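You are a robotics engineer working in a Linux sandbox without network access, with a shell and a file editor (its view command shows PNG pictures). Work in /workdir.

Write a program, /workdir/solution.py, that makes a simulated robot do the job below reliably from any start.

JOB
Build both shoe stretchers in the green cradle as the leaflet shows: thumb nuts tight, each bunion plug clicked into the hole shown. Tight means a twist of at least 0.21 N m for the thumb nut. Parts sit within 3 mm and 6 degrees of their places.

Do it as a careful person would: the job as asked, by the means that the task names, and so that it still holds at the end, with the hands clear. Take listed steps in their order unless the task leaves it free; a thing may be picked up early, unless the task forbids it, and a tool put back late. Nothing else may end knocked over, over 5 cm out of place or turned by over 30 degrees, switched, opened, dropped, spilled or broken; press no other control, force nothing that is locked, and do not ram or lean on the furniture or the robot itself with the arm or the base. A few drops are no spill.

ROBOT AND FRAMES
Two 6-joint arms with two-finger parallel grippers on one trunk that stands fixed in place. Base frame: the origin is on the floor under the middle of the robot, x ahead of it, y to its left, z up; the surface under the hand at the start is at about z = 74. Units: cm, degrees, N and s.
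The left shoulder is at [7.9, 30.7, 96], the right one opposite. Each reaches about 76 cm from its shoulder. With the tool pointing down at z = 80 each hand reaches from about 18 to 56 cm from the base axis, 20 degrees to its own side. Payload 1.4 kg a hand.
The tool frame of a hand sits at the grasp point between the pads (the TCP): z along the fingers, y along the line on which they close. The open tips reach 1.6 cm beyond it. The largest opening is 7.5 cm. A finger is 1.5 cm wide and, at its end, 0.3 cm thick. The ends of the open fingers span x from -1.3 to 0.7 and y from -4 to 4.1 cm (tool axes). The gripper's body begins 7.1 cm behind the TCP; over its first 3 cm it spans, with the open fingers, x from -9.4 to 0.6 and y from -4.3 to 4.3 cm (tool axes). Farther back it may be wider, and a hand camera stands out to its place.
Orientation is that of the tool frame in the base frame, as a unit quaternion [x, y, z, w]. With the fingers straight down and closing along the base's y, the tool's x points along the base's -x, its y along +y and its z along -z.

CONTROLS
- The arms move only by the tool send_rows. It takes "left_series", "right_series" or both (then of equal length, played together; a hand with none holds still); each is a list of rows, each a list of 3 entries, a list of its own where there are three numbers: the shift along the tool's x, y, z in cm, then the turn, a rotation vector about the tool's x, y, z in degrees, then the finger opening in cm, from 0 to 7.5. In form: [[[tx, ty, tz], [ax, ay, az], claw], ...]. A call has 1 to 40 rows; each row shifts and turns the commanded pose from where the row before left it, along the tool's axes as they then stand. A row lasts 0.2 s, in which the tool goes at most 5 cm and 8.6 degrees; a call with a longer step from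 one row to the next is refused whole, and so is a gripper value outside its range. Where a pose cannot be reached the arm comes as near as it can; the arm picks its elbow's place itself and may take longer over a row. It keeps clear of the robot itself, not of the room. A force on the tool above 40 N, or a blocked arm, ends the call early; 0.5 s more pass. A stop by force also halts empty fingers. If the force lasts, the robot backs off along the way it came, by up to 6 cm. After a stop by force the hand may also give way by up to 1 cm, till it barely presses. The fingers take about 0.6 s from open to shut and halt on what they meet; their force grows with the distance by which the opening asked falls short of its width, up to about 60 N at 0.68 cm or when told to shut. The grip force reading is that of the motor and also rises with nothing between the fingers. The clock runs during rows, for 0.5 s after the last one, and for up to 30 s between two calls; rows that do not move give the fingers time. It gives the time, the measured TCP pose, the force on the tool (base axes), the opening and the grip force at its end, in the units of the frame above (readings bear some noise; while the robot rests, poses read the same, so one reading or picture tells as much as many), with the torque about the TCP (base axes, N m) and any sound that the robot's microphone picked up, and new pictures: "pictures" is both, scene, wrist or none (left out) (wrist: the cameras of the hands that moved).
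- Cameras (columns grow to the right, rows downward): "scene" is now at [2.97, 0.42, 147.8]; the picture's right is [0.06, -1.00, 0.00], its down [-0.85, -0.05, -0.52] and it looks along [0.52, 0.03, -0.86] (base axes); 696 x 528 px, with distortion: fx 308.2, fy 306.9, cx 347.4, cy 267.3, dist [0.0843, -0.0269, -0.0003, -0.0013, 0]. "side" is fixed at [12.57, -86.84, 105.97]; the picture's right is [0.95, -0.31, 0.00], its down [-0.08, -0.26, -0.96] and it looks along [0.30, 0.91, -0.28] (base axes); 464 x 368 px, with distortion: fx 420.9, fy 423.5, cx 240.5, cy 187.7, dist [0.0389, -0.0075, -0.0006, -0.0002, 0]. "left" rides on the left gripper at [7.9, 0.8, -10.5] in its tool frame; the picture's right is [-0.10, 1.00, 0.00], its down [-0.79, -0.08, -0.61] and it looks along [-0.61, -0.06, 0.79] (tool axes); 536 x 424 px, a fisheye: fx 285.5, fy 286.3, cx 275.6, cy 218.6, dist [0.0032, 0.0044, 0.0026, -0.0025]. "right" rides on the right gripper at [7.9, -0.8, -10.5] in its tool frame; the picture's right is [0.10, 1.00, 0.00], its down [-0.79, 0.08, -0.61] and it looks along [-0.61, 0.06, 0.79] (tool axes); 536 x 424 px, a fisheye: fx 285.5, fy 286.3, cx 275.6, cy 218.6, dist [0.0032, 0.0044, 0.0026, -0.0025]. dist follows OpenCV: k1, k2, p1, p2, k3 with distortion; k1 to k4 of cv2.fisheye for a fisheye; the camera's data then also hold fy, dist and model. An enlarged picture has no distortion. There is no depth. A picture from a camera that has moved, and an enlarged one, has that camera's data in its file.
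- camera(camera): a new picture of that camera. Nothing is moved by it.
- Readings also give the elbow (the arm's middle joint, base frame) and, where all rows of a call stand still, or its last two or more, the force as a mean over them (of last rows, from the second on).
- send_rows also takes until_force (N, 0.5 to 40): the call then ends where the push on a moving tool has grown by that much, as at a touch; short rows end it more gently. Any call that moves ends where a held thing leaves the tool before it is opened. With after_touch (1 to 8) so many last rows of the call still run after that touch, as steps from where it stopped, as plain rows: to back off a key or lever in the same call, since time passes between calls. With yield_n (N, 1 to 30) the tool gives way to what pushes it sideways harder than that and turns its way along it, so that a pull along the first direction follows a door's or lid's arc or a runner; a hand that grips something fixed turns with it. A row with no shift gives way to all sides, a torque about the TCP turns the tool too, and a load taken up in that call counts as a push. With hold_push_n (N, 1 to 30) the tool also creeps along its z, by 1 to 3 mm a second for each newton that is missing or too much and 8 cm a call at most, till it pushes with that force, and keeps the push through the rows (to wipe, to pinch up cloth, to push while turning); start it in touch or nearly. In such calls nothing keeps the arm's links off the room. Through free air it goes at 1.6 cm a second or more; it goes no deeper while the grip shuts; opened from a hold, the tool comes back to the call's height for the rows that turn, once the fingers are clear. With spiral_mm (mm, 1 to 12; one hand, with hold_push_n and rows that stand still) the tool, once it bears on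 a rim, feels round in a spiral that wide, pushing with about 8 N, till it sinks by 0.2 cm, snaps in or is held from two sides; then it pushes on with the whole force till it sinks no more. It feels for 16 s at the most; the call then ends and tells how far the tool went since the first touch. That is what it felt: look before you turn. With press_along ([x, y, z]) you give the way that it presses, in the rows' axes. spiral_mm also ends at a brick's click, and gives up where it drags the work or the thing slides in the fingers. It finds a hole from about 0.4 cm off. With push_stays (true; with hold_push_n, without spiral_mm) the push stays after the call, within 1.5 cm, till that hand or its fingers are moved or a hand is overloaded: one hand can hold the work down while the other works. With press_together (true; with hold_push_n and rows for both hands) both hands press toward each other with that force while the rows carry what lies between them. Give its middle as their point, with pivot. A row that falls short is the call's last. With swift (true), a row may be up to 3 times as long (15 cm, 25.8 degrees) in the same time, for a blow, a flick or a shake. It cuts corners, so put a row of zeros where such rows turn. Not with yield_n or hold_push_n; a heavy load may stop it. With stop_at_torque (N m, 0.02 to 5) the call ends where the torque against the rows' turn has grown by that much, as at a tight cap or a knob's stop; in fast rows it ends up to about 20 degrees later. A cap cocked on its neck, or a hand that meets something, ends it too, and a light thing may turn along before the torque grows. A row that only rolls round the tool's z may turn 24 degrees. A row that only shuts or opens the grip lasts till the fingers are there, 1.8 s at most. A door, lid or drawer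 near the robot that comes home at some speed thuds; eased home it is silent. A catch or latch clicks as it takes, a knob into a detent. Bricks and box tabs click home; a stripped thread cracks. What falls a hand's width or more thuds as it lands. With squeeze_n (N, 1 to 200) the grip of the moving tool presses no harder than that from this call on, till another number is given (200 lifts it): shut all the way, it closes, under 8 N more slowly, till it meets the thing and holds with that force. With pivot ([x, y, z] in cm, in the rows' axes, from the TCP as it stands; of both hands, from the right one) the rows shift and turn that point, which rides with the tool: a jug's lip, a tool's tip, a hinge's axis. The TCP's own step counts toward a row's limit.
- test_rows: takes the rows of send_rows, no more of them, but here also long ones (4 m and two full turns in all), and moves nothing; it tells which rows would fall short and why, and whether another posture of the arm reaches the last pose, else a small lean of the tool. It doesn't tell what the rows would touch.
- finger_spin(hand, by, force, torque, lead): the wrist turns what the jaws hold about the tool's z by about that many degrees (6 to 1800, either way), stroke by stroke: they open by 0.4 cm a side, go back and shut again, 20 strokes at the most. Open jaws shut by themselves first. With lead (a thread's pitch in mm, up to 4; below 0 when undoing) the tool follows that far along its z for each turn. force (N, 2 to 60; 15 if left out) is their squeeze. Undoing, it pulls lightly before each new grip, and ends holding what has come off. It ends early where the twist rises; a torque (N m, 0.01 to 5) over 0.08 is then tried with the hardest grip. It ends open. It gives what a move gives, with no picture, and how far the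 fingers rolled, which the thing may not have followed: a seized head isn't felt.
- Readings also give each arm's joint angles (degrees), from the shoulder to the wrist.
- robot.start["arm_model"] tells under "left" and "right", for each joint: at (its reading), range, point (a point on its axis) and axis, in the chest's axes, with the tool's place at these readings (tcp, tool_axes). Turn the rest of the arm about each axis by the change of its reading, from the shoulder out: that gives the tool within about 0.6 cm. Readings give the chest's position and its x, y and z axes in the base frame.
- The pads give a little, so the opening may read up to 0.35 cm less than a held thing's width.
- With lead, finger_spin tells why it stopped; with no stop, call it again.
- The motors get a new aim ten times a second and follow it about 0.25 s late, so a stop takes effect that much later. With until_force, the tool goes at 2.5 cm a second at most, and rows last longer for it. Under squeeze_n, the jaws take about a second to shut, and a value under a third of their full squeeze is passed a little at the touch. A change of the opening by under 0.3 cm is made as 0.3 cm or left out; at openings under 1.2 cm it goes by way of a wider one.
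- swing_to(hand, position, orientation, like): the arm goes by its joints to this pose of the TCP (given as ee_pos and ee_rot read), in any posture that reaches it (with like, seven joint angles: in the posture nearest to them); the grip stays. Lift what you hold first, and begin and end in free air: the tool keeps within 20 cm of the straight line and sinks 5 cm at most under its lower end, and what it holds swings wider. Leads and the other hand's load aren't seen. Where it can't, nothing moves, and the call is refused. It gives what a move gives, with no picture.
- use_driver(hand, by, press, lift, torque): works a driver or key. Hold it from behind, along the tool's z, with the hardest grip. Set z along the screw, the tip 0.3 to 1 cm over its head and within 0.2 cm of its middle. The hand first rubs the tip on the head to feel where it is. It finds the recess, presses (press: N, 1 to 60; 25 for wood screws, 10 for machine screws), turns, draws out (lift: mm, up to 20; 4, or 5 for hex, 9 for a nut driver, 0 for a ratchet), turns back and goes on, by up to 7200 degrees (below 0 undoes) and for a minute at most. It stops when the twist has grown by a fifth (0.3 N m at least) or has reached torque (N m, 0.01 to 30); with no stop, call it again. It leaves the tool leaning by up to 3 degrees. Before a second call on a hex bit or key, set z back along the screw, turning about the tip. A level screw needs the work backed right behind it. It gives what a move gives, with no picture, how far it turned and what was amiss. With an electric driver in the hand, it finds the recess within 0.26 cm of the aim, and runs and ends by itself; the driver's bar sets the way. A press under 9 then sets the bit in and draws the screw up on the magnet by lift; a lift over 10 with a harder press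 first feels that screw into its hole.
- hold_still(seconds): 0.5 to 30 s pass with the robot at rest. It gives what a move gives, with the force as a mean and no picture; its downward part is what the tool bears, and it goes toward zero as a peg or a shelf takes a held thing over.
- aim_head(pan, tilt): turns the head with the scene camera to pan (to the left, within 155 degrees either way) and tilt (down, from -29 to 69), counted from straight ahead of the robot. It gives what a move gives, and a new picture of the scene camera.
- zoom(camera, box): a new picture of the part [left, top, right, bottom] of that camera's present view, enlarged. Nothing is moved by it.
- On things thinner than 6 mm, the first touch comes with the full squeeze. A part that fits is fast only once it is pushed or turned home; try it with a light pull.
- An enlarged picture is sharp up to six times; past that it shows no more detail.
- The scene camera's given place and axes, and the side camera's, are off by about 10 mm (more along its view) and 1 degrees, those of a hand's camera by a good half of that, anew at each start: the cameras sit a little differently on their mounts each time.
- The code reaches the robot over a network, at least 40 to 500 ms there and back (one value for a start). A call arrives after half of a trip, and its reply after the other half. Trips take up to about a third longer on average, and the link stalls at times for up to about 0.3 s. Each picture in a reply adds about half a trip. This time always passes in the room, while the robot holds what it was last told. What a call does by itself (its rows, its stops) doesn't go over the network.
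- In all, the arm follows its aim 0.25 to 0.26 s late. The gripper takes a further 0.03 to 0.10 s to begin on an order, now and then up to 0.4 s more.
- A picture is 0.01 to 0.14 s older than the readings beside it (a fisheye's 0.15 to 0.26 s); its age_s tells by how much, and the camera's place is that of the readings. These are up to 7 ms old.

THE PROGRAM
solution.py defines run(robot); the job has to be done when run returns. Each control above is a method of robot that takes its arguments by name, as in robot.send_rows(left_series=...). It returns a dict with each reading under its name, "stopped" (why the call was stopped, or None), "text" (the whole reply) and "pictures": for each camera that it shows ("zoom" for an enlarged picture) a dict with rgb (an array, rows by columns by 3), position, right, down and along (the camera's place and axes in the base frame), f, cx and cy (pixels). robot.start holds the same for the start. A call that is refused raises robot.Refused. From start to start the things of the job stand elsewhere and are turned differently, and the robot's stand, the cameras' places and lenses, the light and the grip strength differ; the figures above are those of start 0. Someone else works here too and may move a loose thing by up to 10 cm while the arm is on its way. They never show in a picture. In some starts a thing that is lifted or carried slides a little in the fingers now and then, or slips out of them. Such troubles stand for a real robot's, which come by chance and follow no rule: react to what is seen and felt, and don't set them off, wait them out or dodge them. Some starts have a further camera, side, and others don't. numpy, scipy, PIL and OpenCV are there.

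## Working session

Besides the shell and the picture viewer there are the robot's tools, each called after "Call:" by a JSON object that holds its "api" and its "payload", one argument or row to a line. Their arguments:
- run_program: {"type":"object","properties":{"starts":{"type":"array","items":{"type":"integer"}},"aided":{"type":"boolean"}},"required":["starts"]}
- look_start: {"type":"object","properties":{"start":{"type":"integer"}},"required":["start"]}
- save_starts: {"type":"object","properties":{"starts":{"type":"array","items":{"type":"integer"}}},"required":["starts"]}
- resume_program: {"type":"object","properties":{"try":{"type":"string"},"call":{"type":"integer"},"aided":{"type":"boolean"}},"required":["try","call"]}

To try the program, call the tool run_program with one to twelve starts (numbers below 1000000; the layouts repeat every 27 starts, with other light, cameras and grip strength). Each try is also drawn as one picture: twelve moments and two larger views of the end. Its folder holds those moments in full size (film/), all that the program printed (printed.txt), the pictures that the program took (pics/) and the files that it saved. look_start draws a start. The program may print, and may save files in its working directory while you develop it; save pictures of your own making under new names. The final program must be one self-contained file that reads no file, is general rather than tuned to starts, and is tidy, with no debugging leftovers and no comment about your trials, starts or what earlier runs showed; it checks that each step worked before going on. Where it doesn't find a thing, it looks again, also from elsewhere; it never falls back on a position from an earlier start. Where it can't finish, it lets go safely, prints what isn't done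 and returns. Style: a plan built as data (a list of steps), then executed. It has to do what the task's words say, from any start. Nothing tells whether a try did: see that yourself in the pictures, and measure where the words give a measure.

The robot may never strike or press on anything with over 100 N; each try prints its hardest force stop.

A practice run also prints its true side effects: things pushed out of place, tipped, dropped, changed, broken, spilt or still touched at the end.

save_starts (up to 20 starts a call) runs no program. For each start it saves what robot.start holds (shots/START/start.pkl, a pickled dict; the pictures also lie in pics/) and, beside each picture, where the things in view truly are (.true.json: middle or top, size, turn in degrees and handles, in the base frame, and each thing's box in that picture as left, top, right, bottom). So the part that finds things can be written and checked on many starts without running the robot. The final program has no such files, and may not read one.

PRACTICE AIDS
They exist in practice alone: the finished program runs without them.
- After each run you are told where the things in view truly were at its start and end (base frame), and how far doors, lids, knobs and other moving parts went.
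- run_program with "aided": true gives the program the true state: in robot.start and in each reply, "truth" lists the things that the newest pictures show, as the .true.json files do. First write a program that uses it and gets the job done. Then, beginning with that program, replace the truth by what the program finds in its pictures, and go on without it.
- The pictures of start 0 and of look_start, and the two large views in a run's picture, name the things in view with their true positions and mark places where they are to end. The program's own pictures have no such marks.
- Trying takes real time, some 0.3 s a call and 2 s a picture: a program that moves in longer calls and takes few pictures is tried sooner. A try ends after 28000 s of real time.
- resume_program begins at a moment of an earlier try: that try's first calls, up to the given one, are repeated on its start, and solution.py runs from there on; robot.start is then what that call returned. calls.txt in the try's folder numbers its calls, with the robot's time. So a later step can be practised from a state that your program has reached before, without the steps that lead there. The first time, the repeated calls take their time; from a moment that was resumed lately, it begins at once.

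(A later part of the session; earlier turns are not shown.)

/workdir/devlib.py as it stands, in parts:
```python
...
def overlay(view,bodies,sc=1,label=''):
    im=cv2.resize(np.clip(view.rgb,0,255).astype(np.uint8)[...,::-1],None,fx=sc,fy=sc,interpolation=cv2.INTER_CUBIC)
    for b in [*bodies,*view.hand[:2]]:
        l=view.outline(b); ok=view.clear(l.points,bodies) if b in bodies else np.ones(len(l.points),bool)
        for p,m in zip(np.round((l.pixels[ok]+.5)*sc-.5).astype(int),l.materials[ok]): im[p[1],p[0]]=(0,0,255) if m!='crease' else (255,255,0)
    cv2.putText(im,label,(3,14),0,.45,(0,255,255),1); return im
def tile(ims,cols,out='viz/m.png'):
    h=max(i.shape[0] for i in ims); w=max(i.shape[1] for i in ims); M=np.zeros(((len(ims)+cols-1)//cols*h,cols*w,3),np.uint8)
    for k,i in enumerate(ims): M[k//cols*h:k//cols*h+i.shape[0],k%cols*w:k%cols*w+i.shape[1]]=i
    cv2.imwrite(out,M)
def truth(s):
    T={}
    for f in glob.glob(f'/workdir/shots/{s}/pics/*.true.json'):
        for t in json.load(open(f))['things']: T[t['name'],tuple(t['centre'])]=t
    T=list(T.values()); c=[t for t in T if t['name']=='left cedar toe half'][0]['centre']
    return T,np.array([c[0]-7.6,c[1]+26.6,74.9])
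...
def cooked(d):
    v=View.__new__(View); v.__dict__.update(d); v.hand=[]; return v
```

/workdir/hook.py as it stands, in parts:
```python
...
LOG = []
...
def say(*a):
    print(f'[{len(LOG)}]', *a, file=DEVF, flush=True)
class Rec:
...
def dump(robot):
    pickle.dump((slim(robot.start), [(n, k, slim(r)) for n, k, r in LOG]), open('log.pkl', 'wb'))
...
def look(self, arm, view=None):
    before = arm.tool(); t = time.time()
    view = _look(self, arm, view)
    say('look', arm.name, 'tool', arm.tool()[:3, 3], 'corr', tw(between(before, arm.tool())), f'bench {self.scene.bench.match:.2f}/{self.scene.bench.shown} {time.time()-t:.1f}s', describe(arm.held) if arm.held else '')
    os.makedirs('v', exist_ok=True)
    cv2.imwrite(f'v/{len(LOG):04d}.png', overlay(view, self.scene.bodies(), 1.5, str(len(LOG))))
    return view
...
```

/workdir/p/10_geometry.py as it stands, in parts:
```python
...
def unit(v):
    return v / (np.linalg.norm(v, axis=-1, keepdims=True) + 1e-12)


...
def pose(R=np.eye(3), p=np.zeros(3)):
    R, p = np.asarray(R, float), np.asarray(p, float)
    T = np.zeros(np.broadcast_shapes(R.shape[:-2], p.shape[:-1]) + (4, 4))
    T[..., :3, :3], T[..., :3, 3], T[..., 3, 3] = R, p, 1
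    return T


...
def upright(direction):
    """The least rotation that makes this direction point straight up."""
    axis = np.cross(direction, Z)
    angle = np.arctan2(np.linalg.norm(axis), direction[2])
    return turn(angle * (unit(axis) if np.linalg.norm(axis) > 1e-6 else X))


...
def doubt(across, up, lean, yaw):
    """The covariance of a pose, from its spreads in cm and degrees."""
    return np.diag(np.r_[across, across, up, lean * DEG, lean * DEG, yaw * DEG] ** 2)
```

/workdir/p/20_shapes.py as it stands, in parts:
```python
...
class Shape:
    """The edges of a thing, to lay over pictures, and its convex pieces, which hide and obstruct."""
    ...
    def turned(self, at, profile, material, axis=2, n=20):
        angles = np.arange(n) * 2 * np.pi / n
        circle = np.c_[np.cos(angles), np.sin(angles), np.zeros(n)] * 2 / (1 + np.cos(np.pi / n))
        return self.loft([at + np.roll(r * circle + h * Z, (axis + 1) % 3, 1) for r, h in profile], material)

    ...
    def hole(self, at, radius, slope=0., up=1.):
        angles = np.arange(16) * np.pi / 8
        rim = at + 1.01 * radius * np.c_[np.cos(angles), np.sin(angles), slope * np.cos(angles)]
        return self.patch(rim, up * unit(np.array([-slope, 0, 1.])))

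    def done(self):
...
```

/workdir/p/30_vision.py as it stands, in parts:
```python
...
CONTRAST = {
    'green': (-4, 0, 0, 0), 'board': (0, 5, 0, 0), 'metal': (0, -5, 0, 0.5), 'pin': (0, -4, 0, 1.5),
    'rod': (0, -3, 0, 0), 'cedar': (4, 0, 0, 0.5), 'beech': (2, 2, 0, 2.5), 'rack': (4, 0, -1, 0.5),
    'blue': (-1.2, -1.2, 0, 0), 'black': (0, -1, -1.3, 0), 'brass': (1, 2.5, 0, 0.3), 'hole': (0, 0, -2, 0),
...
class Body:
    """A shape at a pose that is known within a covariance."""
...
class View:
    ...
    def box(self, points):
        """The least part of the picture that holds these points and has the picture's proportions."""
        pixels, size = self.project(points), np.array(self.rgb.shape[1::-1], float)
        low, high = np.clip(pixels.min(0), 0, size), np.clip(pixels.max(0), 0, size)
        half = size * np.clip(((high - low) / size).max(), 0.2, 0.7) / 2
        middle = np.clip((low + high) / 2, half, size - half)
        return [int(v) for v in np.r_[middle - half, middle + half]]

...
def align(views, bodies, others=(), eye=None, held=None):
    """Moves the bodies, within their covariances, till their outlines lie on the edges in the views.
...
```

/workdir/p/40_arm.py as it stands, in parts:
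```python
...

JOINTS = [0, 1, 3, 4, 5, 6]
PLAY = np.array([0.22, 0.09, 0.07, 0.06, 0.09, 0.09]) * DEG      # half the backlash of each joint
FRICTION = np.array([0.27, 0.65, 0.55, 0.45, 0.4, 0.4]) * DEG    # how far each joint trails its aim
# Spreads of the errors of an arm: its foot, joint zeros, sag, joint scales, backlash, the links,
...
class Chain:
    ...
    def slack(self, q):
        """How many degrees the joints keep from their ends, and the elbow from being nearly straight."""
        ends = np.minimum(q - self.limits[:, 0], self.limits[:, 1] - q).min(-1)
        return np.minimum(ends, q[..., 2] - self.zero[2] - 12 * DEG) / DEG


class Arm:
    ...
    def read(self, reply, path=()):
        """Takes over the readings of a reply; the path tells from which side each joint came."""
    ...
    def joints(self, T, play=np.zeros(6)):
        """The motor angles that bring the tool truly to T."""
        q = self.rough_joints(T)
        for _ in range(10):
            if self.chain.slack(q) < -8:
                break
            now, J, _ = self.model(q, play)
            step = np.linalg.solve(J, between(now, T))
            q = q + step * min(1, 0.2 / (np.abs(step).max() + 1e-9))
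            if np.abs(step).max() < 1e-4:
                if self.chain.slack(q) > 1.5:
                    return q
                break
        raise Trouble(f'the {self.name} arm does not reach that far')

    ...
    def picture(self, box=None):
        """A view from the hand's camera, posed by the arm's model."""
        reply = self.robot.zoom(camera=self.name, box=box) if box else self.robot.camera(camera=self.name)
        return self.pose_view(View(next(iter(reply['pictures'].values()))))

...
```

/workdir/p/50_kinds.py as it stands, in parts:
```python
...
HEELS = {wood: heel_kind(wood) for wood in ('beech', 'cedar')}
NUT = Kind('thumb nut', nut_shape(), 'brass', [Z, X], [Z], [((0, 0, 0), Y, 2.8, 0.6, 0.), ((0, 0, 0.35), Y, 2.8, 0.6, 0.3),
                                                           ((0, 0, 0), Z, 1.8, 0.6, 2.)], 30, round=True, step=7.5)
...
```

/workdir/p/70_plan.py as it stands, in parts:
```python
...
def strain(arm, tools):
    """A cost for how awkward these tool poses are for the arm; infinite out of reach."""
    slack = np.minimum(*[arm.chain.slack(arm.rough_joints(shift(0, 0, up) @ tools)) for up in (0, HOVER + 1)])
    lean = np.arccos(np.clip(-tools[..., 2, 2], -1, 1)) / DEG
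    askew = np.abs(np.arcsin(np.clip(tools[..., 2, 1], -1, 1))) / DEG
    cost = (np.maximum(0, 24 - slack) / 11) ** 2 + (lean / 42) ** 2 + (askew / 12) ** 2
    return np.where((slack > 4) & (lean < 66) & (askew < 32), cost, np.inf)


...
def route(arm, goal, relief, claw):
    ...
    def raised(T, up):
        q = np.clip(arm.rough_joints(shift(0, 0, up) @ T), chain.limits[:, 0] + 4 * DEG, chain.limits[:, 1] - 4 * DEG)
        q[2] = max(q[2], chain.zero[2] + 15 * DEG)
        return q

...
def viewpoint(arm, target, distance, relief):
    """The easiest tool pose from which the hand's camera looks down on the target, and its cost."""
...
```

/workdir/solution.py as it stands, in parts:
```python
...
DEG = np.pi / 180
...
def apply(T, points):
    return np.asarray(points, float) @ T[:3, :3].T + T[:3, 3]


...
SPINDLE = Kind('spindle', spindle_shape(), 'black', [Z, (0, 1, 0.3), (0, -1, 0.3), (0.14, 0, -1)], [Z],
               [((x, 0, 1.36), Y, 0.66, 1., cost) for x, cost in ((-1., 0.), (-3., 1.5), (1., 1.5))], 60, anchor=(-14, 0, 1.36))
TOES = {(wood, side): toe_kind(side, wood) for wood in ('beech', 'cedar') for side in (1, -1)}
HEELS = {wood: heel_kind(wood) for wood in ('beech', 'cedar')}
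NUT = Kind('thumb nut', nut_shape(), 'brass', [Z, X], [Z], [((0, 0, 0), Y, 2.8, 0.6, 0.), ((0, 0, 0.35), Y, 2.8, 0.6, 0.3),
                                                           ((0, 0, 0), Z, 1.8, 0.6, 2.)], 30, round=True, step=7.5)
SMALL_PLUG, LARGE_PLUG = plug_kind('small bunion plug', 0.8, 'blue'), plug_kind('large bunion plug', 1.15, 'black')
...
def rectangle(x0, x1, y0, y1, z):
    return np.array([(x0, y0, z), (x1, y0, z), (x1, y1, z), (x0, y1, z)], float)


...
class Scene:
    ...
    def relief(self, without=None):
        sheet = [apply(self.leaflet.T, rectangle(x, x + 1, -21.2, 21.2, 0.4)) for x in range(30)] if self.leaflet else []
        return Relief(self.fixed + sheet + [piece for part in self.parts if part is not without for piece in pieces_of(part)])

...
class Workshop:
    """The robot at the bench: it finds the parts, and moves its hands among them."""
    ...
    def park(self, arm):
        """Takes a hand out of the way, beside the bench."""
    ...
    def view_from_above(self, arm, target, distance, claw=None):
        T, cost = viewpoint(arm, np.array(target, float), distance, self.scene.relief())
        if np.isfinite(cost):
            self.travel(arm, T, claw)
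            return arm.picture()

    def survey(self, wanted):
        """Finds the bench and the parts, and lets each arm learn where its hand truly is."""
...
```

View /workdir/viz/m.png

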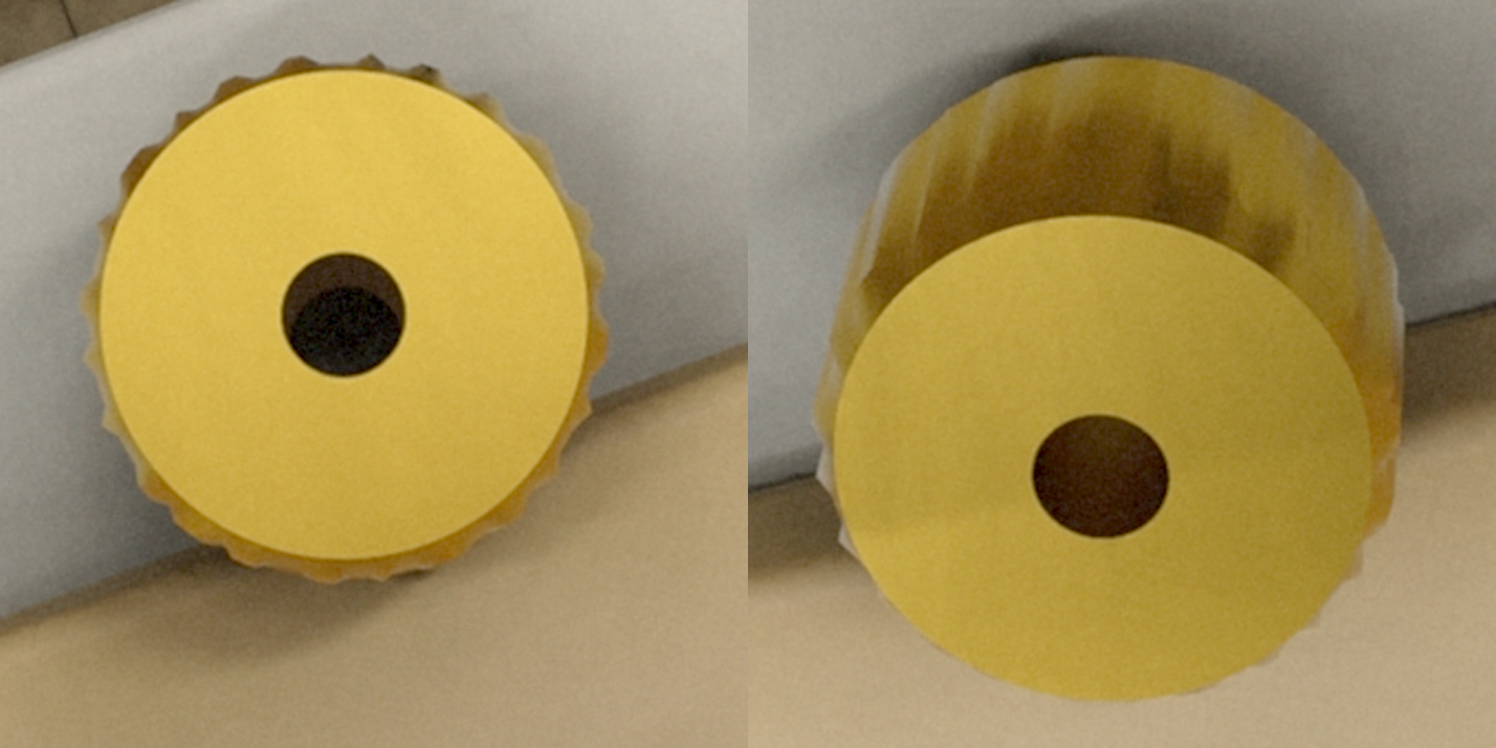

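```bash
cd /workdir; cat > t2.py <<'EOF'
exec(open('devlib.py').read())
V=[cooked(b) for a,b in pickle.load(open('zooms.pkl','rb'))]
def nut_shape(h,c=0.15,rf=1.28):
    s = Shape(0.04).turned([0, 0, 0], [(rf, 0.9-h), (1.39, 0.9-h+c), (1.39, 0.9-c), (rf, 0.9)], 'brass', n=32)
    s.hole([0, 0, 0.9], 0.32).hole([0,0,.9],rf/1.01)
    s.edges=[(*e[:4],'crease',True) if i>=len(s.edges)-16 else e for i,e in enumerate(s.edges)]
    return s.done()
ims=[]
for h,c,rf in ((1.8,.15,1.28),(1.6,.15,1.28),(1.4,.15,1.28),(1.8,.3,1.25)):
    shape=nut_shape(h,c,rf); Rm=upright(unit(np.array((-.2,0,1)))).T
    best=None
    for k in range(6):
        b=Body(shape,pose(Rm,(-18.82,-36.49,0.1)),None)
        for it in range(4): b.cov=doubt(.2,.2,8,8) if it<2 else doubt(.05,.05,3,3); align([V[1]],[b])
        if best is None or b.match>best.match: best=b
    b=best; print(b.T[:3,3],b.T[:3,2],b.match)
    ims.append(overlay(V[1],[b],1)[120:480,90:450])
tile([cv2.resize(i,None,fx=1.2,fy=1.2) for i in ims],4)
EOF
python t2.py; python - <<'EOF'
import json,cv2,glob,numpy as np
ims=[]
for s in (6,11,16,1,2,13):
    for f in glob.glob(f'/workdir/shots/{s}/pics/*.true.json'):
        for t in json.load(open(f))['things']:
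            if t['name']=='thumb nut' and t['tilt']>40 and t['box'][2]-t['box'][0]>14:
                im=cv2.imread(f.replace('.true.json','.png')); x=(t['box'][0]+t['box'][2])//2; y=(t['box'][1]+t['box'][3])//2
                c=cv2.getRectSubPix(im,(50,50),(x,y)); ims.append(cv2.resize(c,None,fx=5,fy=5,interpolation=cv2.INTER_CUBIC))
m=cv2.imread('/workdir/viz/m.png'); r=np.hstack(ims)[:,:m.shape[1]]; r=np.pad(r,((0,0),(0,m.shape[1]-r.shape[1]),(0,0))); cv2.imwrite('/workdir/viz/m.png',np.vstack([m,r]))
EOF
```

```text
[-19.27 -36.31   0.49] [-0.21 -0.01  0.98] 0.49717824520478476
[-18.77 -36.48   0.03] [-0.29  0.    0.96] 0.48278463710559366
[-19.11 -36.39   0.34] [-0.23  0.02  0.97] 0.577407740910177
[-19.36 -36.29   0.6 ] [-0.23 -0.    0.97] 0.5336454004818716Traceback (most recent call last):
  File "<stdin>", line 6, in <module>
KeyError: 'box'
```

View /workdir/viz/m.png

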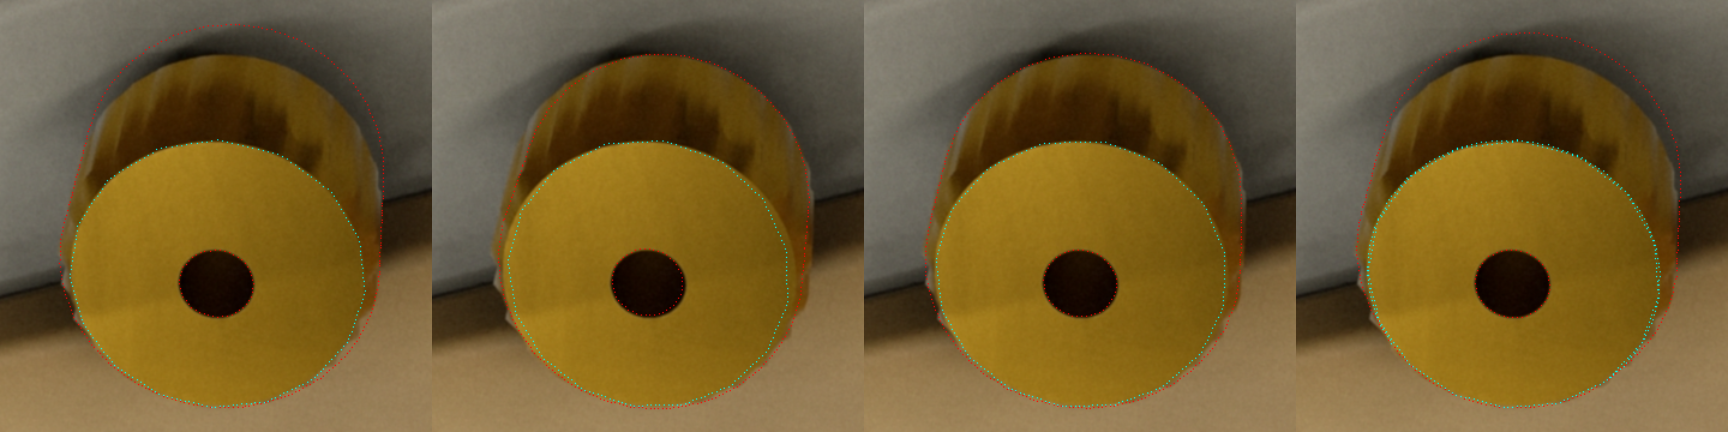

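```bash
cd /workdir; python - <<'EOF'
import json,cv2,glob,numpy as np
ims=[]
for s in (6,11,16,1,2,13,7):
    for f in glob.glob(f'/workdir/shots/{s}/pics/*.true.json'):
        for t in json.load(open(f))['things']:
            if t['name']=='thumb nut' and t['tilt']>40 and 'box' in t and t['box'][2]-t['box'][0]>13:
                im=cv2.imread(f.replace('.true.json','.png')); x=(t['box'][0]+t['box'][2])//2; y=(t['box'][1]+t['box'][3])//2
                c=cv2.getRectSubPix(im,(40,40),(x,y)); c=cv2.resize(c,None,fx=6,fy=6,interpolation=cv2.INTER_CUBIC); cv2.putText(c,f"{s} {t['tilt']} {f[-15:-10]}",(3,14),0,.5,(0,0,255),1); ims.append(c)
while len(ims)%6: ims.append(ims[0]*0)
cv2.imwrite('/workdir/viz/m.png',np.vstack([np.hstack(ims[k:k+6]) for k in range(0,len(ims),6)]))
EOF
```

```text
(no output)
```

View /workdir/viz/m.png

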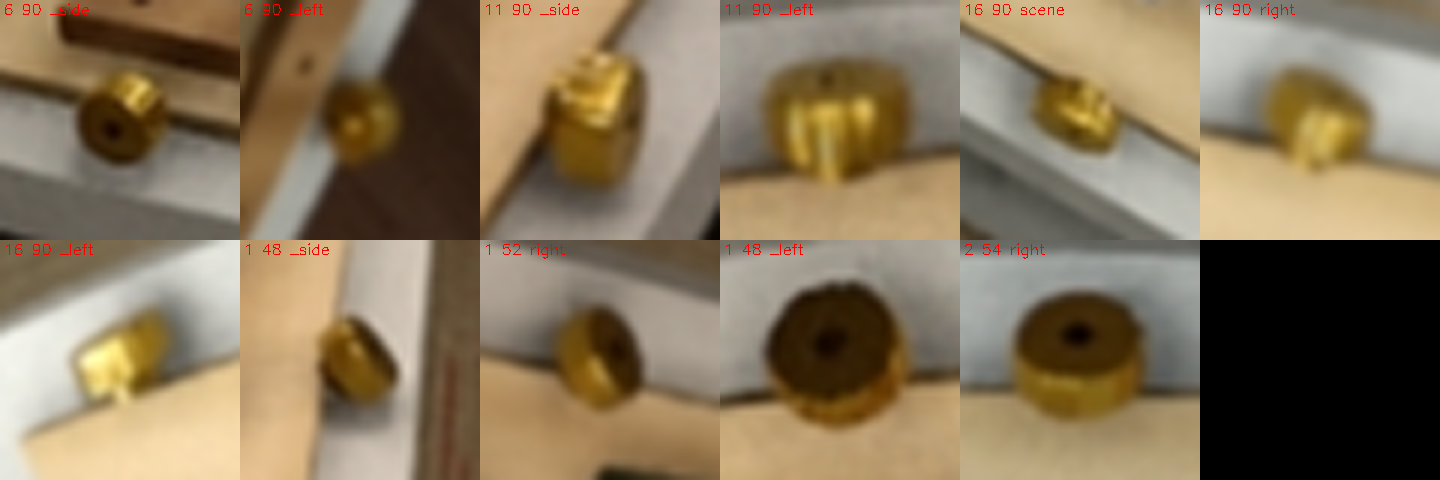

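```bash
cd /workdir; python - <<'EOF'
s=open('p/40_arm.py').read()
s=s.replace('''        """How many degrees the joints keep from their ends, and the elbow from being nearly straight."""
        ends = np.minimum(q - self.limits[:, 0], self.limits[:, 1] - q).min(-1)
        return np.minimum(ends, q[..., 2] - self.zero[2] - 12 * DEG) / DEG''','''        """How well the joints keep from their ends, and the elbow from being too straight to hold still."""
        ends = np.minimum(q - self.limits[:, 0], self.limits[:, 1] - q).min(-1)
        return np.minimum(2 * ends - 4 * DEG, q[..., 2] - self.zero[2] - LEAST_BEND) / DEG''')
s=s.replace('''JOINTS = [0, 1, 3, 4, 5, 6]
''','''JOINTS = [0, 1, 3, 4, 5, 6]
LEAST_BEND = 28 * DEG
''')
s=s.replace("if self.chain.slack(q) < -8:","if self.chain.slack(q) < -18:").replace("if self.chain.slack(q) > 1.5:","if self.chain.slack(q) > -3:")
open('p/40_arm.py','w').write(s)
s=open('p/70_plan.py').read()
s=s.replace("np.maximum(0, 24 - slack) / 11","np.maximum(0, 32 - slack) / 12").replace("chain.zero[2] + 15 * DEG","chain.zero[2] + LEAST_BEND + 8 * DEG")
open('p/70_plan.py','w').write(s)
s=open('p/30_vision.py').read()
s=s.replace("'metal': (0, -5, 0, 0.5), 'pin': (0, -4, 0, 1.5),","'metal': (2.5, -5, 0, 1), 'pin': (2, -4, 0, 1.5),").replace("'rod': (0, -3, 0, 0)","'rod': (2, -3, 0, 0)")
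open('p/30_vision.py','w').write(s)
EOF
cat > e4.py <<'EOF'
WANTED = {SPINDLE: 2, **{k: 1 for k in TOES.values()}, **{k: 1 for k in HEELS.values()}, NUT: 2, SMALL_PLUG: 4, LARGE_PLUG: 3}
def run(robot):
    robot = Rec(robot)
    try:
        w = Workshop(robot); t = time.time()
        views = w.survey(WANTED)
        for a in w.arms: w.park(a)
        robot.zoom(camera='scene', box=w.head.box(apply(w.scene.leaflet.T, rectangle(0, 10, -21, 21, 0))))
        T = {}
        for n, k, r in LOG:
            for t in r.get('truth') or []: T[t['name'], tuple(t['centre'])] = t
        c = [t for t in T.values() if t['name'] == 'left cedar toe half'][0]['centre']; o = np.array([c[0] - 7.6, c[1] + 26.6, 74.9])
        keep = []
        for t in sorted(T.values(), key=lambda t: t['centre'][1]):
            if t['size'][0] < 3:
                p = np.array(t['centre']) - o
                a = min(w.arms, key=lambda a: viewpoint(a, p, 19, w.scene.relief())[1])
                try: v = w.view_from_above(a, p, 19, 3.5)
                except Trouble as e: say(e); continue
                if v:
                    w.look(a, v); z = a.picture(v.box(p + rectangle(-2, 2, -2, 2, 0))) if t['name'] == 'thumb nut' else None
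                    keep.append((t, p, v, z))
        def raw(v): return v and dict(T=v.T, focal=v.focal, centre=v.centre, model=v.model, dist=v.dist, rgb=v.rgb.astype(np.float16), hand=[b.T for b in v.hand])
        pickle.dump(dict(truth=list(T.values()), o=o, head=raw(w.head), views=[raw(v) for v in views], leaflet=w.scene.leaflet.T, to_bench=w.arms[0].to_bench, close=[(t, p, raw(v), raw(z)) for t, p, v, z in keep]), open('data.pkl', 'wb'))
    except Exception:
        say(traceback.format_exc()); print(traceback.format_exc()[-600:])
    dump(robot)
EOF
cat p/[0-9]*.py hook.py e4.py > solution.py; python -c "
import pickle
st,log=pickle.load(open('/workdir/runs/010_start0/log.pkl','rb'))
print([ (n,str(r.get('truth'))[:300]) for n,k,r in log[3:7]])"
```

```text
[('send_rows', "[{'name': 'stretcher spindle', 'centre': [50.0, 23.0, 78.1], 'size': [27.0, 5.6, 6.4], 'yaw': 0.0, 'tilt': 0, 'foot_top_z': [74.9, 81.3]}, {'name': 'left beech toe half', 'centre': [58.1, 38.9, 76.7], 'size': [13.3, 3.6, 3.6], 'yaw': 0.0, 'tilt': 0, 'foot_top_z': [74.9, 78.5]}, {'name': 'right beech"), ('aim_head', "[{'name': 'stretcher spindle', 'centre': [50.0, 23.0, 78.1], 'size': [27.0, 5.6, 6.4], 'yaw': 0.0, 'tilt': 0, 'foot_top_z': [74.9, 81.3]}, {'name': 'left beech toe half', 'centre': [58.1, 38.9, 76.7], 'size': [13.3, 3.6, 3.6], 'yaw': 0.0, 'tilt': 0, 'foot_top_z': [74.9, 78.5]}, {'name': 'right beech"), ('zoom', "[{'name': 'stretcher spindle', 'centre': [50.0, 23.0, 78.1], 'size': [27.0, 5.6, 6.4], 'yaw': 0.0, 'tilt': 0, 'foot_top_z': [74.9, 81.3]}, {'name': 'left beech toe half', 'centre': [58.1, 38.9, 76.7], 'size': [13.3, 3.6, 3.6], 'yaw': 0.0, 'tilt': 0, 'foot_top_z': [74.9, 78.5]}, {'name': 'right beech"), ('zoom', "[{'name': 'stretcher spindle', 'centre': [50.0, 23.0, 78.1], 'size':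 [27.0, 5.6, 6.4], 'yaw': 0.0, 'tilt': 0, 'foot_top_z': [74.9, 81.3]}, {'name': 'left beech toe half', 'centre': [58.1, 38.9, 76.7], 'size': [13.3, 3.6, 3.6], 'yaw': 0.0, 'tilt': 0, 'foot_top_z': [74.9, 78.5]}, {'name': 'right beech")]
```

Call:
{"api": "run_program", "payload": {
  "starts": [16,11,6,1,8,5,2,10],
  "aided": true
}}

```text
start 16: the program ran to its end; ended at 112 s after 40 calls; force stops 0; side effects: none; picture: runs/013_start16/film.png
truly, at the start (base frame, cm): stretcher spindle middle [55.0, 38.0, 78.1], turned 0.0 degrees; left beech toe half middle [63.1, 53.9, 76.7], turned 0.0 degrees; right beech toe half middle [63.1, 46.2, 76.7], turned 0.0 degrees; beech heel block middle [38.7, 61.6, 76.3], turned -81.0 degrees; stretcher spindle middle [55.0, 1.0, 78.1], turned 0.0 degrees; left cedar toe half middle [63.1, -7.1, 76.7], turned 0.0 degrees; right cedar toe half middle [63.1, -14.8, 76.7], turned 0.0 degrees; cedar heel block middle [50.3, -8.3, 76.3], turned 173.0 degrees; thumb nut middle [38.6, 45.8, 75.8], turned 143.0 degrees; thumb nut middle [36.3, -17.3, 75.4], turned -90.0 degrees; small bunion plug middle [53.1, 47.8, 75.7], turned -2.0 degrees; small bunion plug middle [45.8, 55.6, 75.7], turned -38.0 degrees; small bunion plug middle [74.3, -10.9, 75.1], turned 152.0 degrees; small bunion plug middle [43.0, -18.0, 75.7], turned -117.0 degrees; large bunion plug middle [49.9, 44.2, 76.0], turned -114.0 degrees; large bunion plug middle [51.4, -16.5, 76.0], turned 2.0 degrees
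truly, at the end (base frame, cm): stretcher spindle middle [55.0, 38.0, 78.1], turned 0.0 degrees; left beech toe half middle [63.1, 53.9, 76.7], turned 0.0 degrees; right beech toe half middle [63.1, 46.2, 76.7], turned 0.0 degrees; beech heel block middle [38.7, 61.6, 76.3], turned -81.0 degrees; stretcher spindle middle [55.0, 1.0, 78.1], turned 0.0 degrees; left cedar toe half middle [63.1, -7.1, 76.7], turned 0.0 degrees; right cedar toe half middle [63.1, -14.8, 76.7], turned 0.0 degrees; cedar heel block middle [50.3, -8.3, 76.3], turned 173.0 degrees; thumb nut middle [38.6, 45.8, 75.8], turned 143.0 degrees; thumb nut middle [36.3, -17.3, 75.4], turned -90.0 degrees; small bunion plug middle [53.1, 47.8, 75.7], turned -2.0 degrees; small bunion plug middle [45.8, 55.6, 75.7], turned -38.0 degrees; small bunion plug middle [74.3, -10.9, 75.1], turned 152.0 degrees; small bunion plug middle [43.0, -18.0, 75.7], turned -117.0 degrees; large bunion plug middle [49.9, 44.2, 76.0], turned -114.0 degrees; large bunion plug middle [51.4, -16.5, 76.0], turned 2.0 degrees

start 11: the program ran to its end; ended at 14 s after 7 calls; force stops 0; side effects: none; picture: runs/013_start11/film.png
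truly, at the start (base frame, cm): stretcher spindle middle [50.0, 33.0, 78.1], turned 0.0 degrees; left beech toe half middle [58.1, 48.9, 76.7], turned 0.0 degrees; right beech toe half middle [58.1, 41.1, 76.7], turned 0.0 degrees; beech heel block middle [45.1, 42.2, 76.3], turned -149.0 degrees; stretcher spindle middle [50.0, -4.0, 78.1], turned 0.0 degrees; left cedar toe half middle [58.1, -12.1, 76.7], turned 0.0 degrees; right cedar toe half middle [58.1, -19.9, 76.7], turned 0.0 degrees; cedar heel block middle [44.9, -17.1, 76.3], turned 90.0 degrees; thumb nut middle [31.4, 49.6, 75.4], turned -90.0 degrees; thumb nut middle [37.9, -15.4, 75.8], turned -71.0 degrees; small bunion plug middle [44.3, 61.4, 74.8], turned 95.0 degrees; small bunion plug middle [38.5, 51.3, 75.7], turned 24.0 degrees; small bunion plug middle [49.6, -28.6, 75.7], turned 57.0 degrees; small bunion plug middle [67.7, -7.6, 75.7], turned -145.0 degrees; large bunion plug middle [36.6, 57.6, 76.0], turned 95.0 degrees; large bunion plug middle [33.6, -30.3, 75.1], turned 173.0 degrees
truly, at the end (base frame, cm): stretcher spindle middle [50.0, 33.0, 78.1], turned 0.0 degrees; left beech toe half middle [58.1, 48.9, 76.7], turned 0.0 degrees; right beech toe half middle [58.1, 41.1, 76.7], turned 0.0 degrees; beech heel block middle [45.1, 42.2, 76.3], turned -149.0 degrees; stretcher spindle middle [50.0, -4.0, 78.1], turned 0.0 degrees; left cedar toe half middle [58.1, -12.1, 76.7], turned 0.0 degrees; right cedar toe half middle [58.1, -19.9, 76.7], turned 0.0 degrees; cedar heel block middle [44.9, -17.1, 76.3], turned 90.0 degrees; thumb nut middle [31.4, 49.6, 75.4], turned -90.0 degrees; thumb nut middle [37.9, -15.4, 75.8], turned -71.0 degrees; small bunion plug middle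 [44.3, 61.4, 74.8], turned 95.0 degrees; small bunion plug middle [38.5, 51.3, 75.7], turned 24.0 degrees; small bunion plug middle [49.6, -28.6, 75.7], turned 57.0 degrees; small bunion plug middle [67.7, -7.6, 75.7], turned -145.0 degrees; large bunion plug middle [36.6, 57.6, 76.0], turned 95.0 degrees; large bunion plug middle [33.6, -30.3, 75.1], turned 173.0 degrees
Traceback (most recent call last):
  File "solution.py", line 1365, in run
    views = w.survey(WANTED)
  File "solution.py", line 1302, in survey
    self.find_bench()
    ~~~~~~~~~~~~~~~^^
  File "solution.py", line 1261, in find_bench
    raise Trouble('the green cradle is not in sight')
<run_path>.Trouble: the green cradle is not in sight

start 6: the program ran to its end; ended at 87 s after 38 calls; force stops 0; side effects: none; picture: runs/013_start6/film.png
truly, at the start (base frame, cm): stretcher spindle middle [50.0, 38.0, 78.1], turned 0.0 degrees; left beech toe half middle [58.1, 53.9, 76.7], turned 0.0 degrees; right beech toe half middle [58.1, 46.1, 76.7], turned 0.0 degrees; beech heel block middle [46.2, 46.3, 76.3], turned -145.0 degrees; stretcher spindle middle [50.0, 1.0, 78.1], turned 0.0 degrees; left cedar toe half middle [58.1, -7.1, 76.7], turned 0.0 degrees; right cedar toe half middle [58.1, -14.9, 76.7], turned 0.0 degrees; cedar heel block middle [44.3, -13.4, 76.3], turned 160.0 degrees; thumb nut middle [57.0, 65.0, 75.4], turned -176.0 degrees; thumb nut middle [35.8, -20.9, 75.8], turned 104.0 degrees; small bunion plug middle [31.1, 38.9, 75.1], turned 143.0 degrees; small bunion plug middle [31.7, 46.2, 74.8], turned -145.0 degrees; small bunion plug middle [43.0, -30.6, 74.8], turned 11.0 degrees; small bunion plug middle [31.3, -1.2, 74.8], turned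 157.0 degrees; large bunion plug middle [43.9, 54.8, 76.0], turned 62.0 degrees; large bunion plug middle [35.2, -7.1, 76.0], turned -58.0 degrees
truly, at the end (base frame, cm): stretcher spindle middle [50.0, 38.0, 78.1], turned 0.0 degrees; left beech toe half middle [58.1, 53.9, 76.7], turned 0.0 degrees; right beech toe half middle [58.1, 46.1, 76.7], turned 0.0 degrees; beech heel block middle [46.2, 46.3, 76.3], turned -145.0 degrees; stretcher spindle middle [50.0, 1.0, 78.1], turned 0.0 degrees; left cedar toe half middle [58.1, -7.1, 76.7], turned 0.0 degrees; right cedar toe half middle [58.1, -14.9, 76.7], turned 0.0 degrees; cedar heel block middle [44.3, -13.4, 76.3], turned 160.0 degrees; thumb nut middle [57.0, 65.0, 75.4], turned -176.0 degrees; thumb nut middle [35.8, -20.9, 75.8], turned 104.0 degrees; small bunion plug middle [31.1, 38.9, 75.1], turned 143.0 degrees; small bunion plug middle [31.7, 46.2, 74.8], turned -145.0 degrees; small bunion plug middle [43.0, -30.6, 74.8], turned 11.0 degrees; small bunion plug middle [31.3, -1.2, 74.8], turned 157.0 degrees; large bunion plug middle [43.9, 54.8, 76.0], turned 62.0 degrees; large bunion plug middle [35.2, -7.1, 76.0], turned -58.0 degrees

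start 1: the program ran to its end; ended at 11 s after 7 calls; force stops 0; side effects: none; picture: runs/013_start1/film.png
truly, at the start (base frame, cm): stretcher spindle middle [50.0, 28.0, 78.1], turned 0.0 degrees; left beech toe half middle [58.1, 43.9, 76.7], turned 0.0 degrees; right beech toe half middle [58.1, 36.2, 76.7], turned 0.0 degrees; beech heel block middle [38.3, 41.1, 76.3], turned -82.0 degrees; stretcher spindle middle [50.0, -9.0, 78.1], turned 0.0 degrees; left cedar toe half middle [58.1, -17.1, 76.7], turned 0.0 degrees; right cedar toe half middle [58.1, -24.8, 76.7], turned 0.0 degrees; cedar heel block middle [46.0, -20.2, 76.3], turned -14.0 degrees; thumb nut middle [31.6, 38.9, 75.3], turned 51.0 degrees; thumb nut middle [31.7, -5.7, 75.3], turned 137.0 degrees; small bunion plug middle [68.4, 30.5, 75.7], turned -95.0 degrees; small bunion plug middle [60.9, 52.7, 75.7], turned -150.0 degrees; small bunion plug middle [40.7, -26.4, 75.7], turned -105.0 degrees; small bunion plug middle [47.9, -26.9, 75.7], turned -170.0 degrees; large bunion plug middle [45.2, 34.0, 76.0], turned -76.0 degrees; large bunion plug middle [64.7, -34.0, 76.0], turned 99.0 degrees
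truly, at the end (base frame, cm): stretcher spindle middle [50.0, 28.0, 78.1], turned 0.0 degrees; left beech toe half middle [58.1, 43.9, 76.7], turned 0.0 degrees; right beech toe half middle [58.1, 36.2, 76.7], turned 0.0 degrees; beech heel block middle [38.3, 41.1, 76.3], turned -82.0 degrees; stretcher spindle middle [50.0, -9.0, 78.1], turned 0.0 degrees; left cedar toe half middle [58.1, -17.1, 76.7], turned 0.0 degrees; right cedar toe half middle [58.1, -24.8, 76.7], turned 0.0 degrees; cedar heel block middle [46.0, -20.2, 76.3], turned -14.0 degrees; thumb nut middle [31.6, 38.9, 75.3], turned 51.0 degrees; thumb nut middle [31.7, -5.7, 75.3], turned 137.0 degrees; small bunion plug middle [68.4, 30.5, 75.7], turned -95.0 degrees; small bunion plug middle [60.9, 52.7, 75.7], turned -150.0 degrees; small bunion plug middle [40.7, -26.4, 75.7], turned -105.0 degrees; small bunion plug middle [47.9, -26.9, 75.7], turned -170.0 degrees; large bunion plug middle [45.2, 34.0, 76.0], turned -76.0 degrees; large bunion plug middle [64.7, -34.0, 76.0], turned 99.0 degrees
Traceback (most recent call last):
  File "solution.py", line 1365, in run
    views = w.survey(WANTED)
  File "solution.py", line 1302, in survey
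    self.find_bench()
    ~~~~~~~~~~~~~~~^^
  File "solution.py", line 1261, in find_bench
    raise Trouble('the green cradle is not in sight')
<run_path>.Trouble: the green cradle is not in sight

start 8: the program ran to its end; ended at 13 s after 7 calls; force stops 0; side effects: none; picture: runs/013_start8/film.png
truly, at the start (base frame, cm): stretcher spindle middle [45.0, 38.0, 78.1], turned 0.0 degrees; left beech toe half middle [53.1, 53.9, 76.7], turned 0.0 degrees; right beech toe half middle [53.1, 46.2, 76.7], turned 0.0 degrees; beech heel block middle [31.5, 46.2, 76.3], turned 107.0 degrees; stretcher spindle middle [45.0, 1.0, 78.1], turned 0.0 degrees; left cedar toe half middle [53.1, -7.1, 76.7], turned 0.0 degrees; right cedar toe half middle [53.1, -14.8, 76.7], turned 0.0 degrees; cedar heel block middle [30.8, -13.3, 76.3], turned 155.0 degrees; thumb nut middle [30.9, 56.9, 75.8], turned 81.0 degrees; thumb nut middle [29.8, -22.6, 75.8], turned -89.0 degrees; small bunion plug middle [40.8, 57.5, 75.7], turned -126.0 degrees; small bunion plug middle [59.5, 59.9, 75.7], turned -115.0 degrees; small bunion plug middle [39.7, -17.2, 75.7], turned -161.0 degrees; small bunion plug middle [40.9, -4.3, 75.7], turned 137.0 degrees; large bunion plug middle [27.1, 64.3, 75.1], turned -88.0 degrees; large bunion plug middle [52.7, -17.8, 76.0], turned 179.0 degrees
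truly, at the end (base frame, cm): stretcher spindle middle [45.0, 38.0, 78.1], turned 0.0 degrees; left beech toe half middle [53.1, 53.9, 76.7], turned 0.0 degrees; right beech toe half middle [53.1, 46.2, 76.7], turned 0.0 degrees; beech heel block middle [31.5, 46.2, 76.3], turned 107.0 degrees; stretcher spindle middle [45.0, 1.0, 78.1], turned 0.0 degrees; left cedar toe half middle [53.1, -7.1, 76.7], turned 0.0 degrees; right cedar toe half middle [53.1, -14.8, 76.7], turned 0.0 degrees; cedar heel block middle [30.8, -13.3, 76.3], turned 155.0 degrees; thumb nut middle [30.9, 56.9, 75.8], turned 81.0 degrees; thumb nut middle [29.8, -22.6, 75.8], turned -89.0 degrees; small bunion plug middle [40.8, 57.5, 75.7], turned -126.0 degrees; small bunion plug middle [59.5, 59.9, 75.7], turned -115.0 degrees; small bunion plug middle [39.7, -17.2, 75.7], turned -161.0 degrees; small bunion plug middle [40.9, -4.3, 75.7], turned 137.0 degrees; large bunion plug middle [27.1, 64.3, 75.1], turned -88.0 degrees; large bunion plug middle [52.7, -17.8, 76.0], turned 179.0 degrees
Traceback (most recent call last):
  File "solution.py", line 1365, in run
    views = w.survey(WANTED)
  File "solution.py", line 1302, in survey
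    self.find_bench()
    ~~~~~~~~~~~~~~~^^
  File "solution.py", line 1261, in find_bench
    raise Trouble('the green cradle is not in sight')
<run_path>.Trouble: the green cradle is not in sight

start 5: the program ran to its end; ended at 11 s after 7 calls; force stops 0; side effects: none; picture: runs/013_start5/film.png
truly, at the start (base frame, cm): stretcher spindle middle [45.0, 33.0, 78.1], turned 0.0 degrees; left beech toe half middle [53.1, 48.9, 76.7], turned 0.0 degrees; right beech toe half middle [53.1, 41.1, 76.7], turned 0.0 degrees; beech heel block middle [26.8, 51.8, 76.1], turned -91.0 degrees; stretcher spindle middle [45.0, -4.0, 78.1], turned 0.0 degrees; left cedar toe half middle [53.1, -12.1, 76.7], turned 0.0 degrees; right cedar toe half middle [53.1, -19.9, 76.7], turned 0.0 degrees; cedar heel block middle [35.1, -17.8, 76.3], turned 147.0 degrees; thumb nut middle [26.5, 41.6, 75.0], turned -7.0 degrees; thumb nut middle [62.5, -26.1, 75.8], turned -15.0 degrees; small bunion plug middle [50.7, 57.9, 75.7], turned 172.0 degrees; small bunion plug middle [57.9, 55.3, 75.7], turned -5.0 degrees; small bunion plug middle [42.2, -21.8, 75.7], turned -89.0 degrees; small bunion plug middle [58.1, -29.0, 75.7], turned -2.0 degrees; large bunion plug middle [28.2, 33.0, 76.0], turned -159.0 degrees; large bunion plug middle [27.7, -7.7, 76.0], turned -122.0 degrees
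truly, at the end (base frame, cm): stretcher spindle middle [45.0, 33.0, 78.1], turned 0.0 degrees; left beech toe half middle [53.1, 48.9, 76.7], turned 0.0 degrees; right beech toe half middle [53.1, 41.1, 76.7], turned 0.0 degrees; beech heel block middle [26.8, 51.8, 76.1], turned -91.0 degrees; stretcher spindle middle [45.0, -4.0, 78.1], turned 0.0 degrees; left cedar toe half middle [53.1, -12.1, 76.7], turned 0.0 degrees; right cedar toe half middle [53.1, -19.9, 76.7], turned 0.0 degrees; cedar heel block middle [35.1, -17.8, 76.3], turned 147.0 degrees; thumb nut middle [26.5, 41.6, 75.0], turned -7.0 degrees; thumb nut middle [62.5, -26.1, 75.8], turned -15.0 degrees; small bunion plug middle [50.7, 57.9, 75.7], turned 172.0 degrees; small bunion plug middle [57.9, 55.3, 75.7], turned -5.0 degrees; small bunion plug middle [42.2, -21.8, 75.7], turned -89.0 degrees; small bunion plug middle [58.1, -29.0, 75.7], turned -2.0 degrees; large bunion plug middle [28.2, 33.0, 76.0], turned -159.0 degrees; large bunion plug middle [27.7, -7.7, 76.0], turned -122.0 degrees
Traceback (most recent call last):
  File "solution.py", line 1365, in run
    views = w.survey(WANTED)
  File "solution.py", line 1302, in survey
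    self.find_bench()
    ~~~~~~~~~~~~~~~^^
  File "solution.py", line 1261, in find_bench
    raise Trouble('the green cradle is not in sight')
<run_path>.Trouble: the green cradle is not in sight

start 2: the program ran to its end; ended at 110 s after 42 calls; force stops 0; side effects: none; picture: runs/013_start2/film.png
truly, at the start (base frame, cm): stretcher spindle middle [50.0, 33.0, 78.1], turned 0.0 degrees; left beech toe half middle [58.1, 48.9, 76.7], turned 0.0 degrees; right beech toe half middle [58.1, 41.2, 76.7], turned 0.0 degrees; beech heel block middle [42.9, 47.1, 76.3], turned 4.0 degrees; stretcher spindle middle [53.4, -3.4, 78.1], turned 7.0 degrees; left cedar toe half middle [58.1, -12.1, 76.7], turned 0.0 degrees; right cedar toe half middle [58.1, -19.8, 76.7], turned 0.0 degrees; cedar heel block middle [44.4, -19.9, 76.3], turned -88.0 degrees; thumb nut middle [53.7, 59.9, 74.9], turned -48.0 degrees; thumb nut middle [31.7, -16.9, 75.3], turned -25.0 degrees; small bunion plug middle [34.2, 53.3, 75.7], turned 63.0 degrees; small bunion plug middle [40.5, 59.7, 74.8], turned 33.0 degrees; small bunion plug middle [37.5, -15.5, 75.7], turned 164.0 degrees; small bunion plug middle [33.3, -12.2, 75.7], turned 153.0 degrees; large bunion plug middle [32.0, 58.9, 75.1], turned 126.0 degrees; large bunion plug middle [51.1, -28.6, 76.0], turned -156.0 degrees
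truly, at the end (base frame, cm): stretcher spindle middle [50.0, 33.0, 78.1], turned 0.0 degrees; left beech toe half middle [58.1, 48.9, 76.7], turned 0.0 degrees; right beech toe half middle [58.1, 41.2, 76.7], turned 0.0 degrees; beech heel block middle [42.9, 47.1, 76.3], turned 4.0 degrees; stretcher spindle middle [53.4, -3.4, 78.1], turned 7.0 degrees; left cedar toe half middle [58.1, -12.1, 76.7], turned 0.0 degrees; right cedar toe half middle [58.1, -19.8, 76.7], turned 0.0 degrees; cedar heel block middle [44.4, -19.9, 76.3], turned -88.0 degrees; thumb nut middle [53.7, 59.9, 74.9], turned -48.0 degrees; thumb nut middle [31.7, -16.9, 75.3], turned -25.0 degrees; small bunion plug middle [34.2, 53.3, 75.7], turned 63.0 degrees; small bunion plug middle [40.5, 59.7, 74.8], turned 33.0 degrees; small bunion plug middle [37.5, -15.5, 75.7], turned 164.0 degrees; small bunion plug middle [33.3, -12.2, 75.7], turned 153.0 degrees; large bunion plug middle [32.0, 58.9, 75.1], turned 126.0 degrees; large bunion plug middle [51.1, -28.6, 76.0], turned -156.0 degrees

start 10: the program ran to its end; ended at 14 s after 7 calls; force stops 0; side effects: none; picture: runs/013_start10/film.png
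truly, at the start (base frame, cm): stretcher spindle middle [50.0, 23.0, 78.1], turned 0.0 degrees; left beech toe half middle [58.1, 38.9, 76.7], turned 0.0 degrees; right beech toe half middle [58.1, 31.2, 76.7], turned 0.0 degrees; beech heel block middle [38.2, 34.9, 76.3], turned 129.0 degrees; stretcher spindle middle [49.7, -13.8, 78.1], turned -178.0 degrees; left cedar toe half middle [58.1, -22.1, 76.7], turned 0.0 degrees; right cedar toe half middle [58.1, -29.8, 76.7], turned 0.0 degrees; cedar heel block middle [43.1, -24.5, 76.3], turned 0.0 degrees; thumb nut middle [50.1, 48.0, 75.8], turned 67.0 degrees; thumb nut middle [35.5, -36.0, 75.8], turned 68.0 degrees; small bunion plug middle [60.9, 48.1, 75.7], turned -138.0 degrees; small bunion plug middle [64.1, 43.3, 75.7], turned -92.0 degrees; small bunion plug middle [68.1, -39.0, 75.7], turned 142.0 degrees; small bunion plug middle [35.2, -29.6, 75.7], turned 120.0 degrees; large bunion plug middle [32.7, 46.1, 76.0], turned 57.0 degrees; large bunion plug middle [39.7, -30.0, 76.0], turned -15.0 degrees
truly, at the end (base frame, cm): stretcher spindle middle [50.0, 23.0, 78.1], turned 0.0 degrees; left beech toe half middle [58.1, 38.9, 76.7], turned 0.0 degrees; right beech toe half middle [58.1, 31.2, 76.7], turned 0.0 degrees; beech heel block middle [38.2, 34.9, 76.3], turned 129.0 degrees; stretcher spindle middle [49.7, -13.8, 78.1], turned -178.0 degrees; left cedar toe half middle [58.1, -22.1, 76.7], turned 0.0 degrees; right cedar toe half middle [58.1, -29.8, 76.7], turned 0.0 degrees; cedar heel block middle [43.1, -24.5, 76.3], turned 0.0 degrees; thumb nut middle [50.1, 48.0, 75.8], turned 67.0 degrees; thumb nut middle [35.5, -36.0, 75.8], turned 68.0 degrees; small bunion plug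 middle [60.9, 48.1, 75.7], turned -138.0 degrees; small bunion plug middle [64.1, 43.3, 75.7], turned -92.0 degrees; small bunion plug middle [68.1, -39.0, 75.7], turned 142.0 degrees; small bunion plug middle [35.2, -29.6, 75.7], turned 120.0 degrees; large bunion plug middle [32.7, 46.1, 76.0], turned 57.0 degrees; large bunion plug middle [39.7, -30.0, 76.0], turned -15.0 degrees
Traceback (most recent call last):
  File "solution.py", line 1365, in run
    views = w.survey(WANTED)
  File "solution.py", line 1302, in survey
    self.find_bench()
    ~~~~~~~~~~~~~~~^^
  File "solution.py", line 1261, in find_bench
    raise Trouble('the green cradle is not in sight')
<run_path>.Trouble: the green cradle is not in sight
```

```bash
cd /workdir; for d in runs/01[3-9]* runs/020*; do echo $d; grep -v look $d/dev.txt | head -8; grep look $d/dev.txt | awk '{for(i=1;i<=NF;i++) if($i=="bench") printf "%s ", $(i+1)} END {print ""}'; done
```

```text
runs/013_start1
[7] Traceback (most recent call last):
  File "solution.py", line 1365, in run
    views = w.survey(WANTED)
  File "solution.py", line 1302, in survey
    self.find_bench()
    ~~~~~~~~~~~~~~~^^
  File "solution.py", line 1261, in find_bench
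    raise Trouble('the green cradle is not in sight')

runs/013_start10
[7] Traceback (most recent call last):
  File "solution.py", line 1365, in run
    views = w.survey(WANTED)
  File "solution.py", line 1302, in survey
    self.find_bench()
    ~~~~~~~~~~~~~~~^^
  File "solution.py", line 1261, in find_bench
    raise Trouble('the green cradle is not in sight')

runs/013_start11
[7] Traceback (most recent call last):
  File "solution.py", line 1365, in run
    views = w.survey(WANTED)
  File "solution.py", line 1302, in survey
    self.find_bench()
    ~~~~~~~~~~~~~~~^^
  File "solution.py", line 1261, in find_bench
    raise Trouble('the green cradle is not in sight')

runs/013_start16
0.74/1431 0.79/738 0.76/544 0.72/1206 0.69/737 0.69/852 0.75/431 0.74/450 0.80/513 0.82/266 0.82/298 0.81/569 0.65/576 
runs/013_start2
0.70/851 0.79/757 0.78/531 0.76/1272 0.78/361 0.70/772 0.65/690 0.71/268 0.82/154 0.74/233 0.68/352 0.77/241 0.69/424 0.67/675 
runs/013_start5
[7] Traceback (most recent call last):
  File "solution.py", line 1365, in run
    views = w.survey(WANTED)
  File "solution.py", line 1302, in survey
    self.find_bench()
    ~~~~~~~~~~~~~~~^^
  File "solution.py", line 1261, in find_bench
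    raise Trouble('the green cradle is not in sight')

runs/013_start6
0.75/1381 0.79/734 0.75/614 0.77/1269 0.79/742 0.71/848 0.76/662 0.65/451 0.83/221 0.74/630 0.70/419 0.71/385 0.67/682 
runs/013_start8
[7] Traceback (most recent call last):
  File "solution.py", line 1365, in run
    views = w.survey(WANTED)
  File "solution.py", line 1302, in survey
    self.find_bench()
    ~~~~~~~~~~~~~~~^^
  File "solution.py", line 1261, in find_bench
    raise Trouble('the green cradle is not in sight')

runs/020*
grep: runs/020*/dev.txt: No such file or directory
grep: runs/020*/dev.txt: No such file or directory
```

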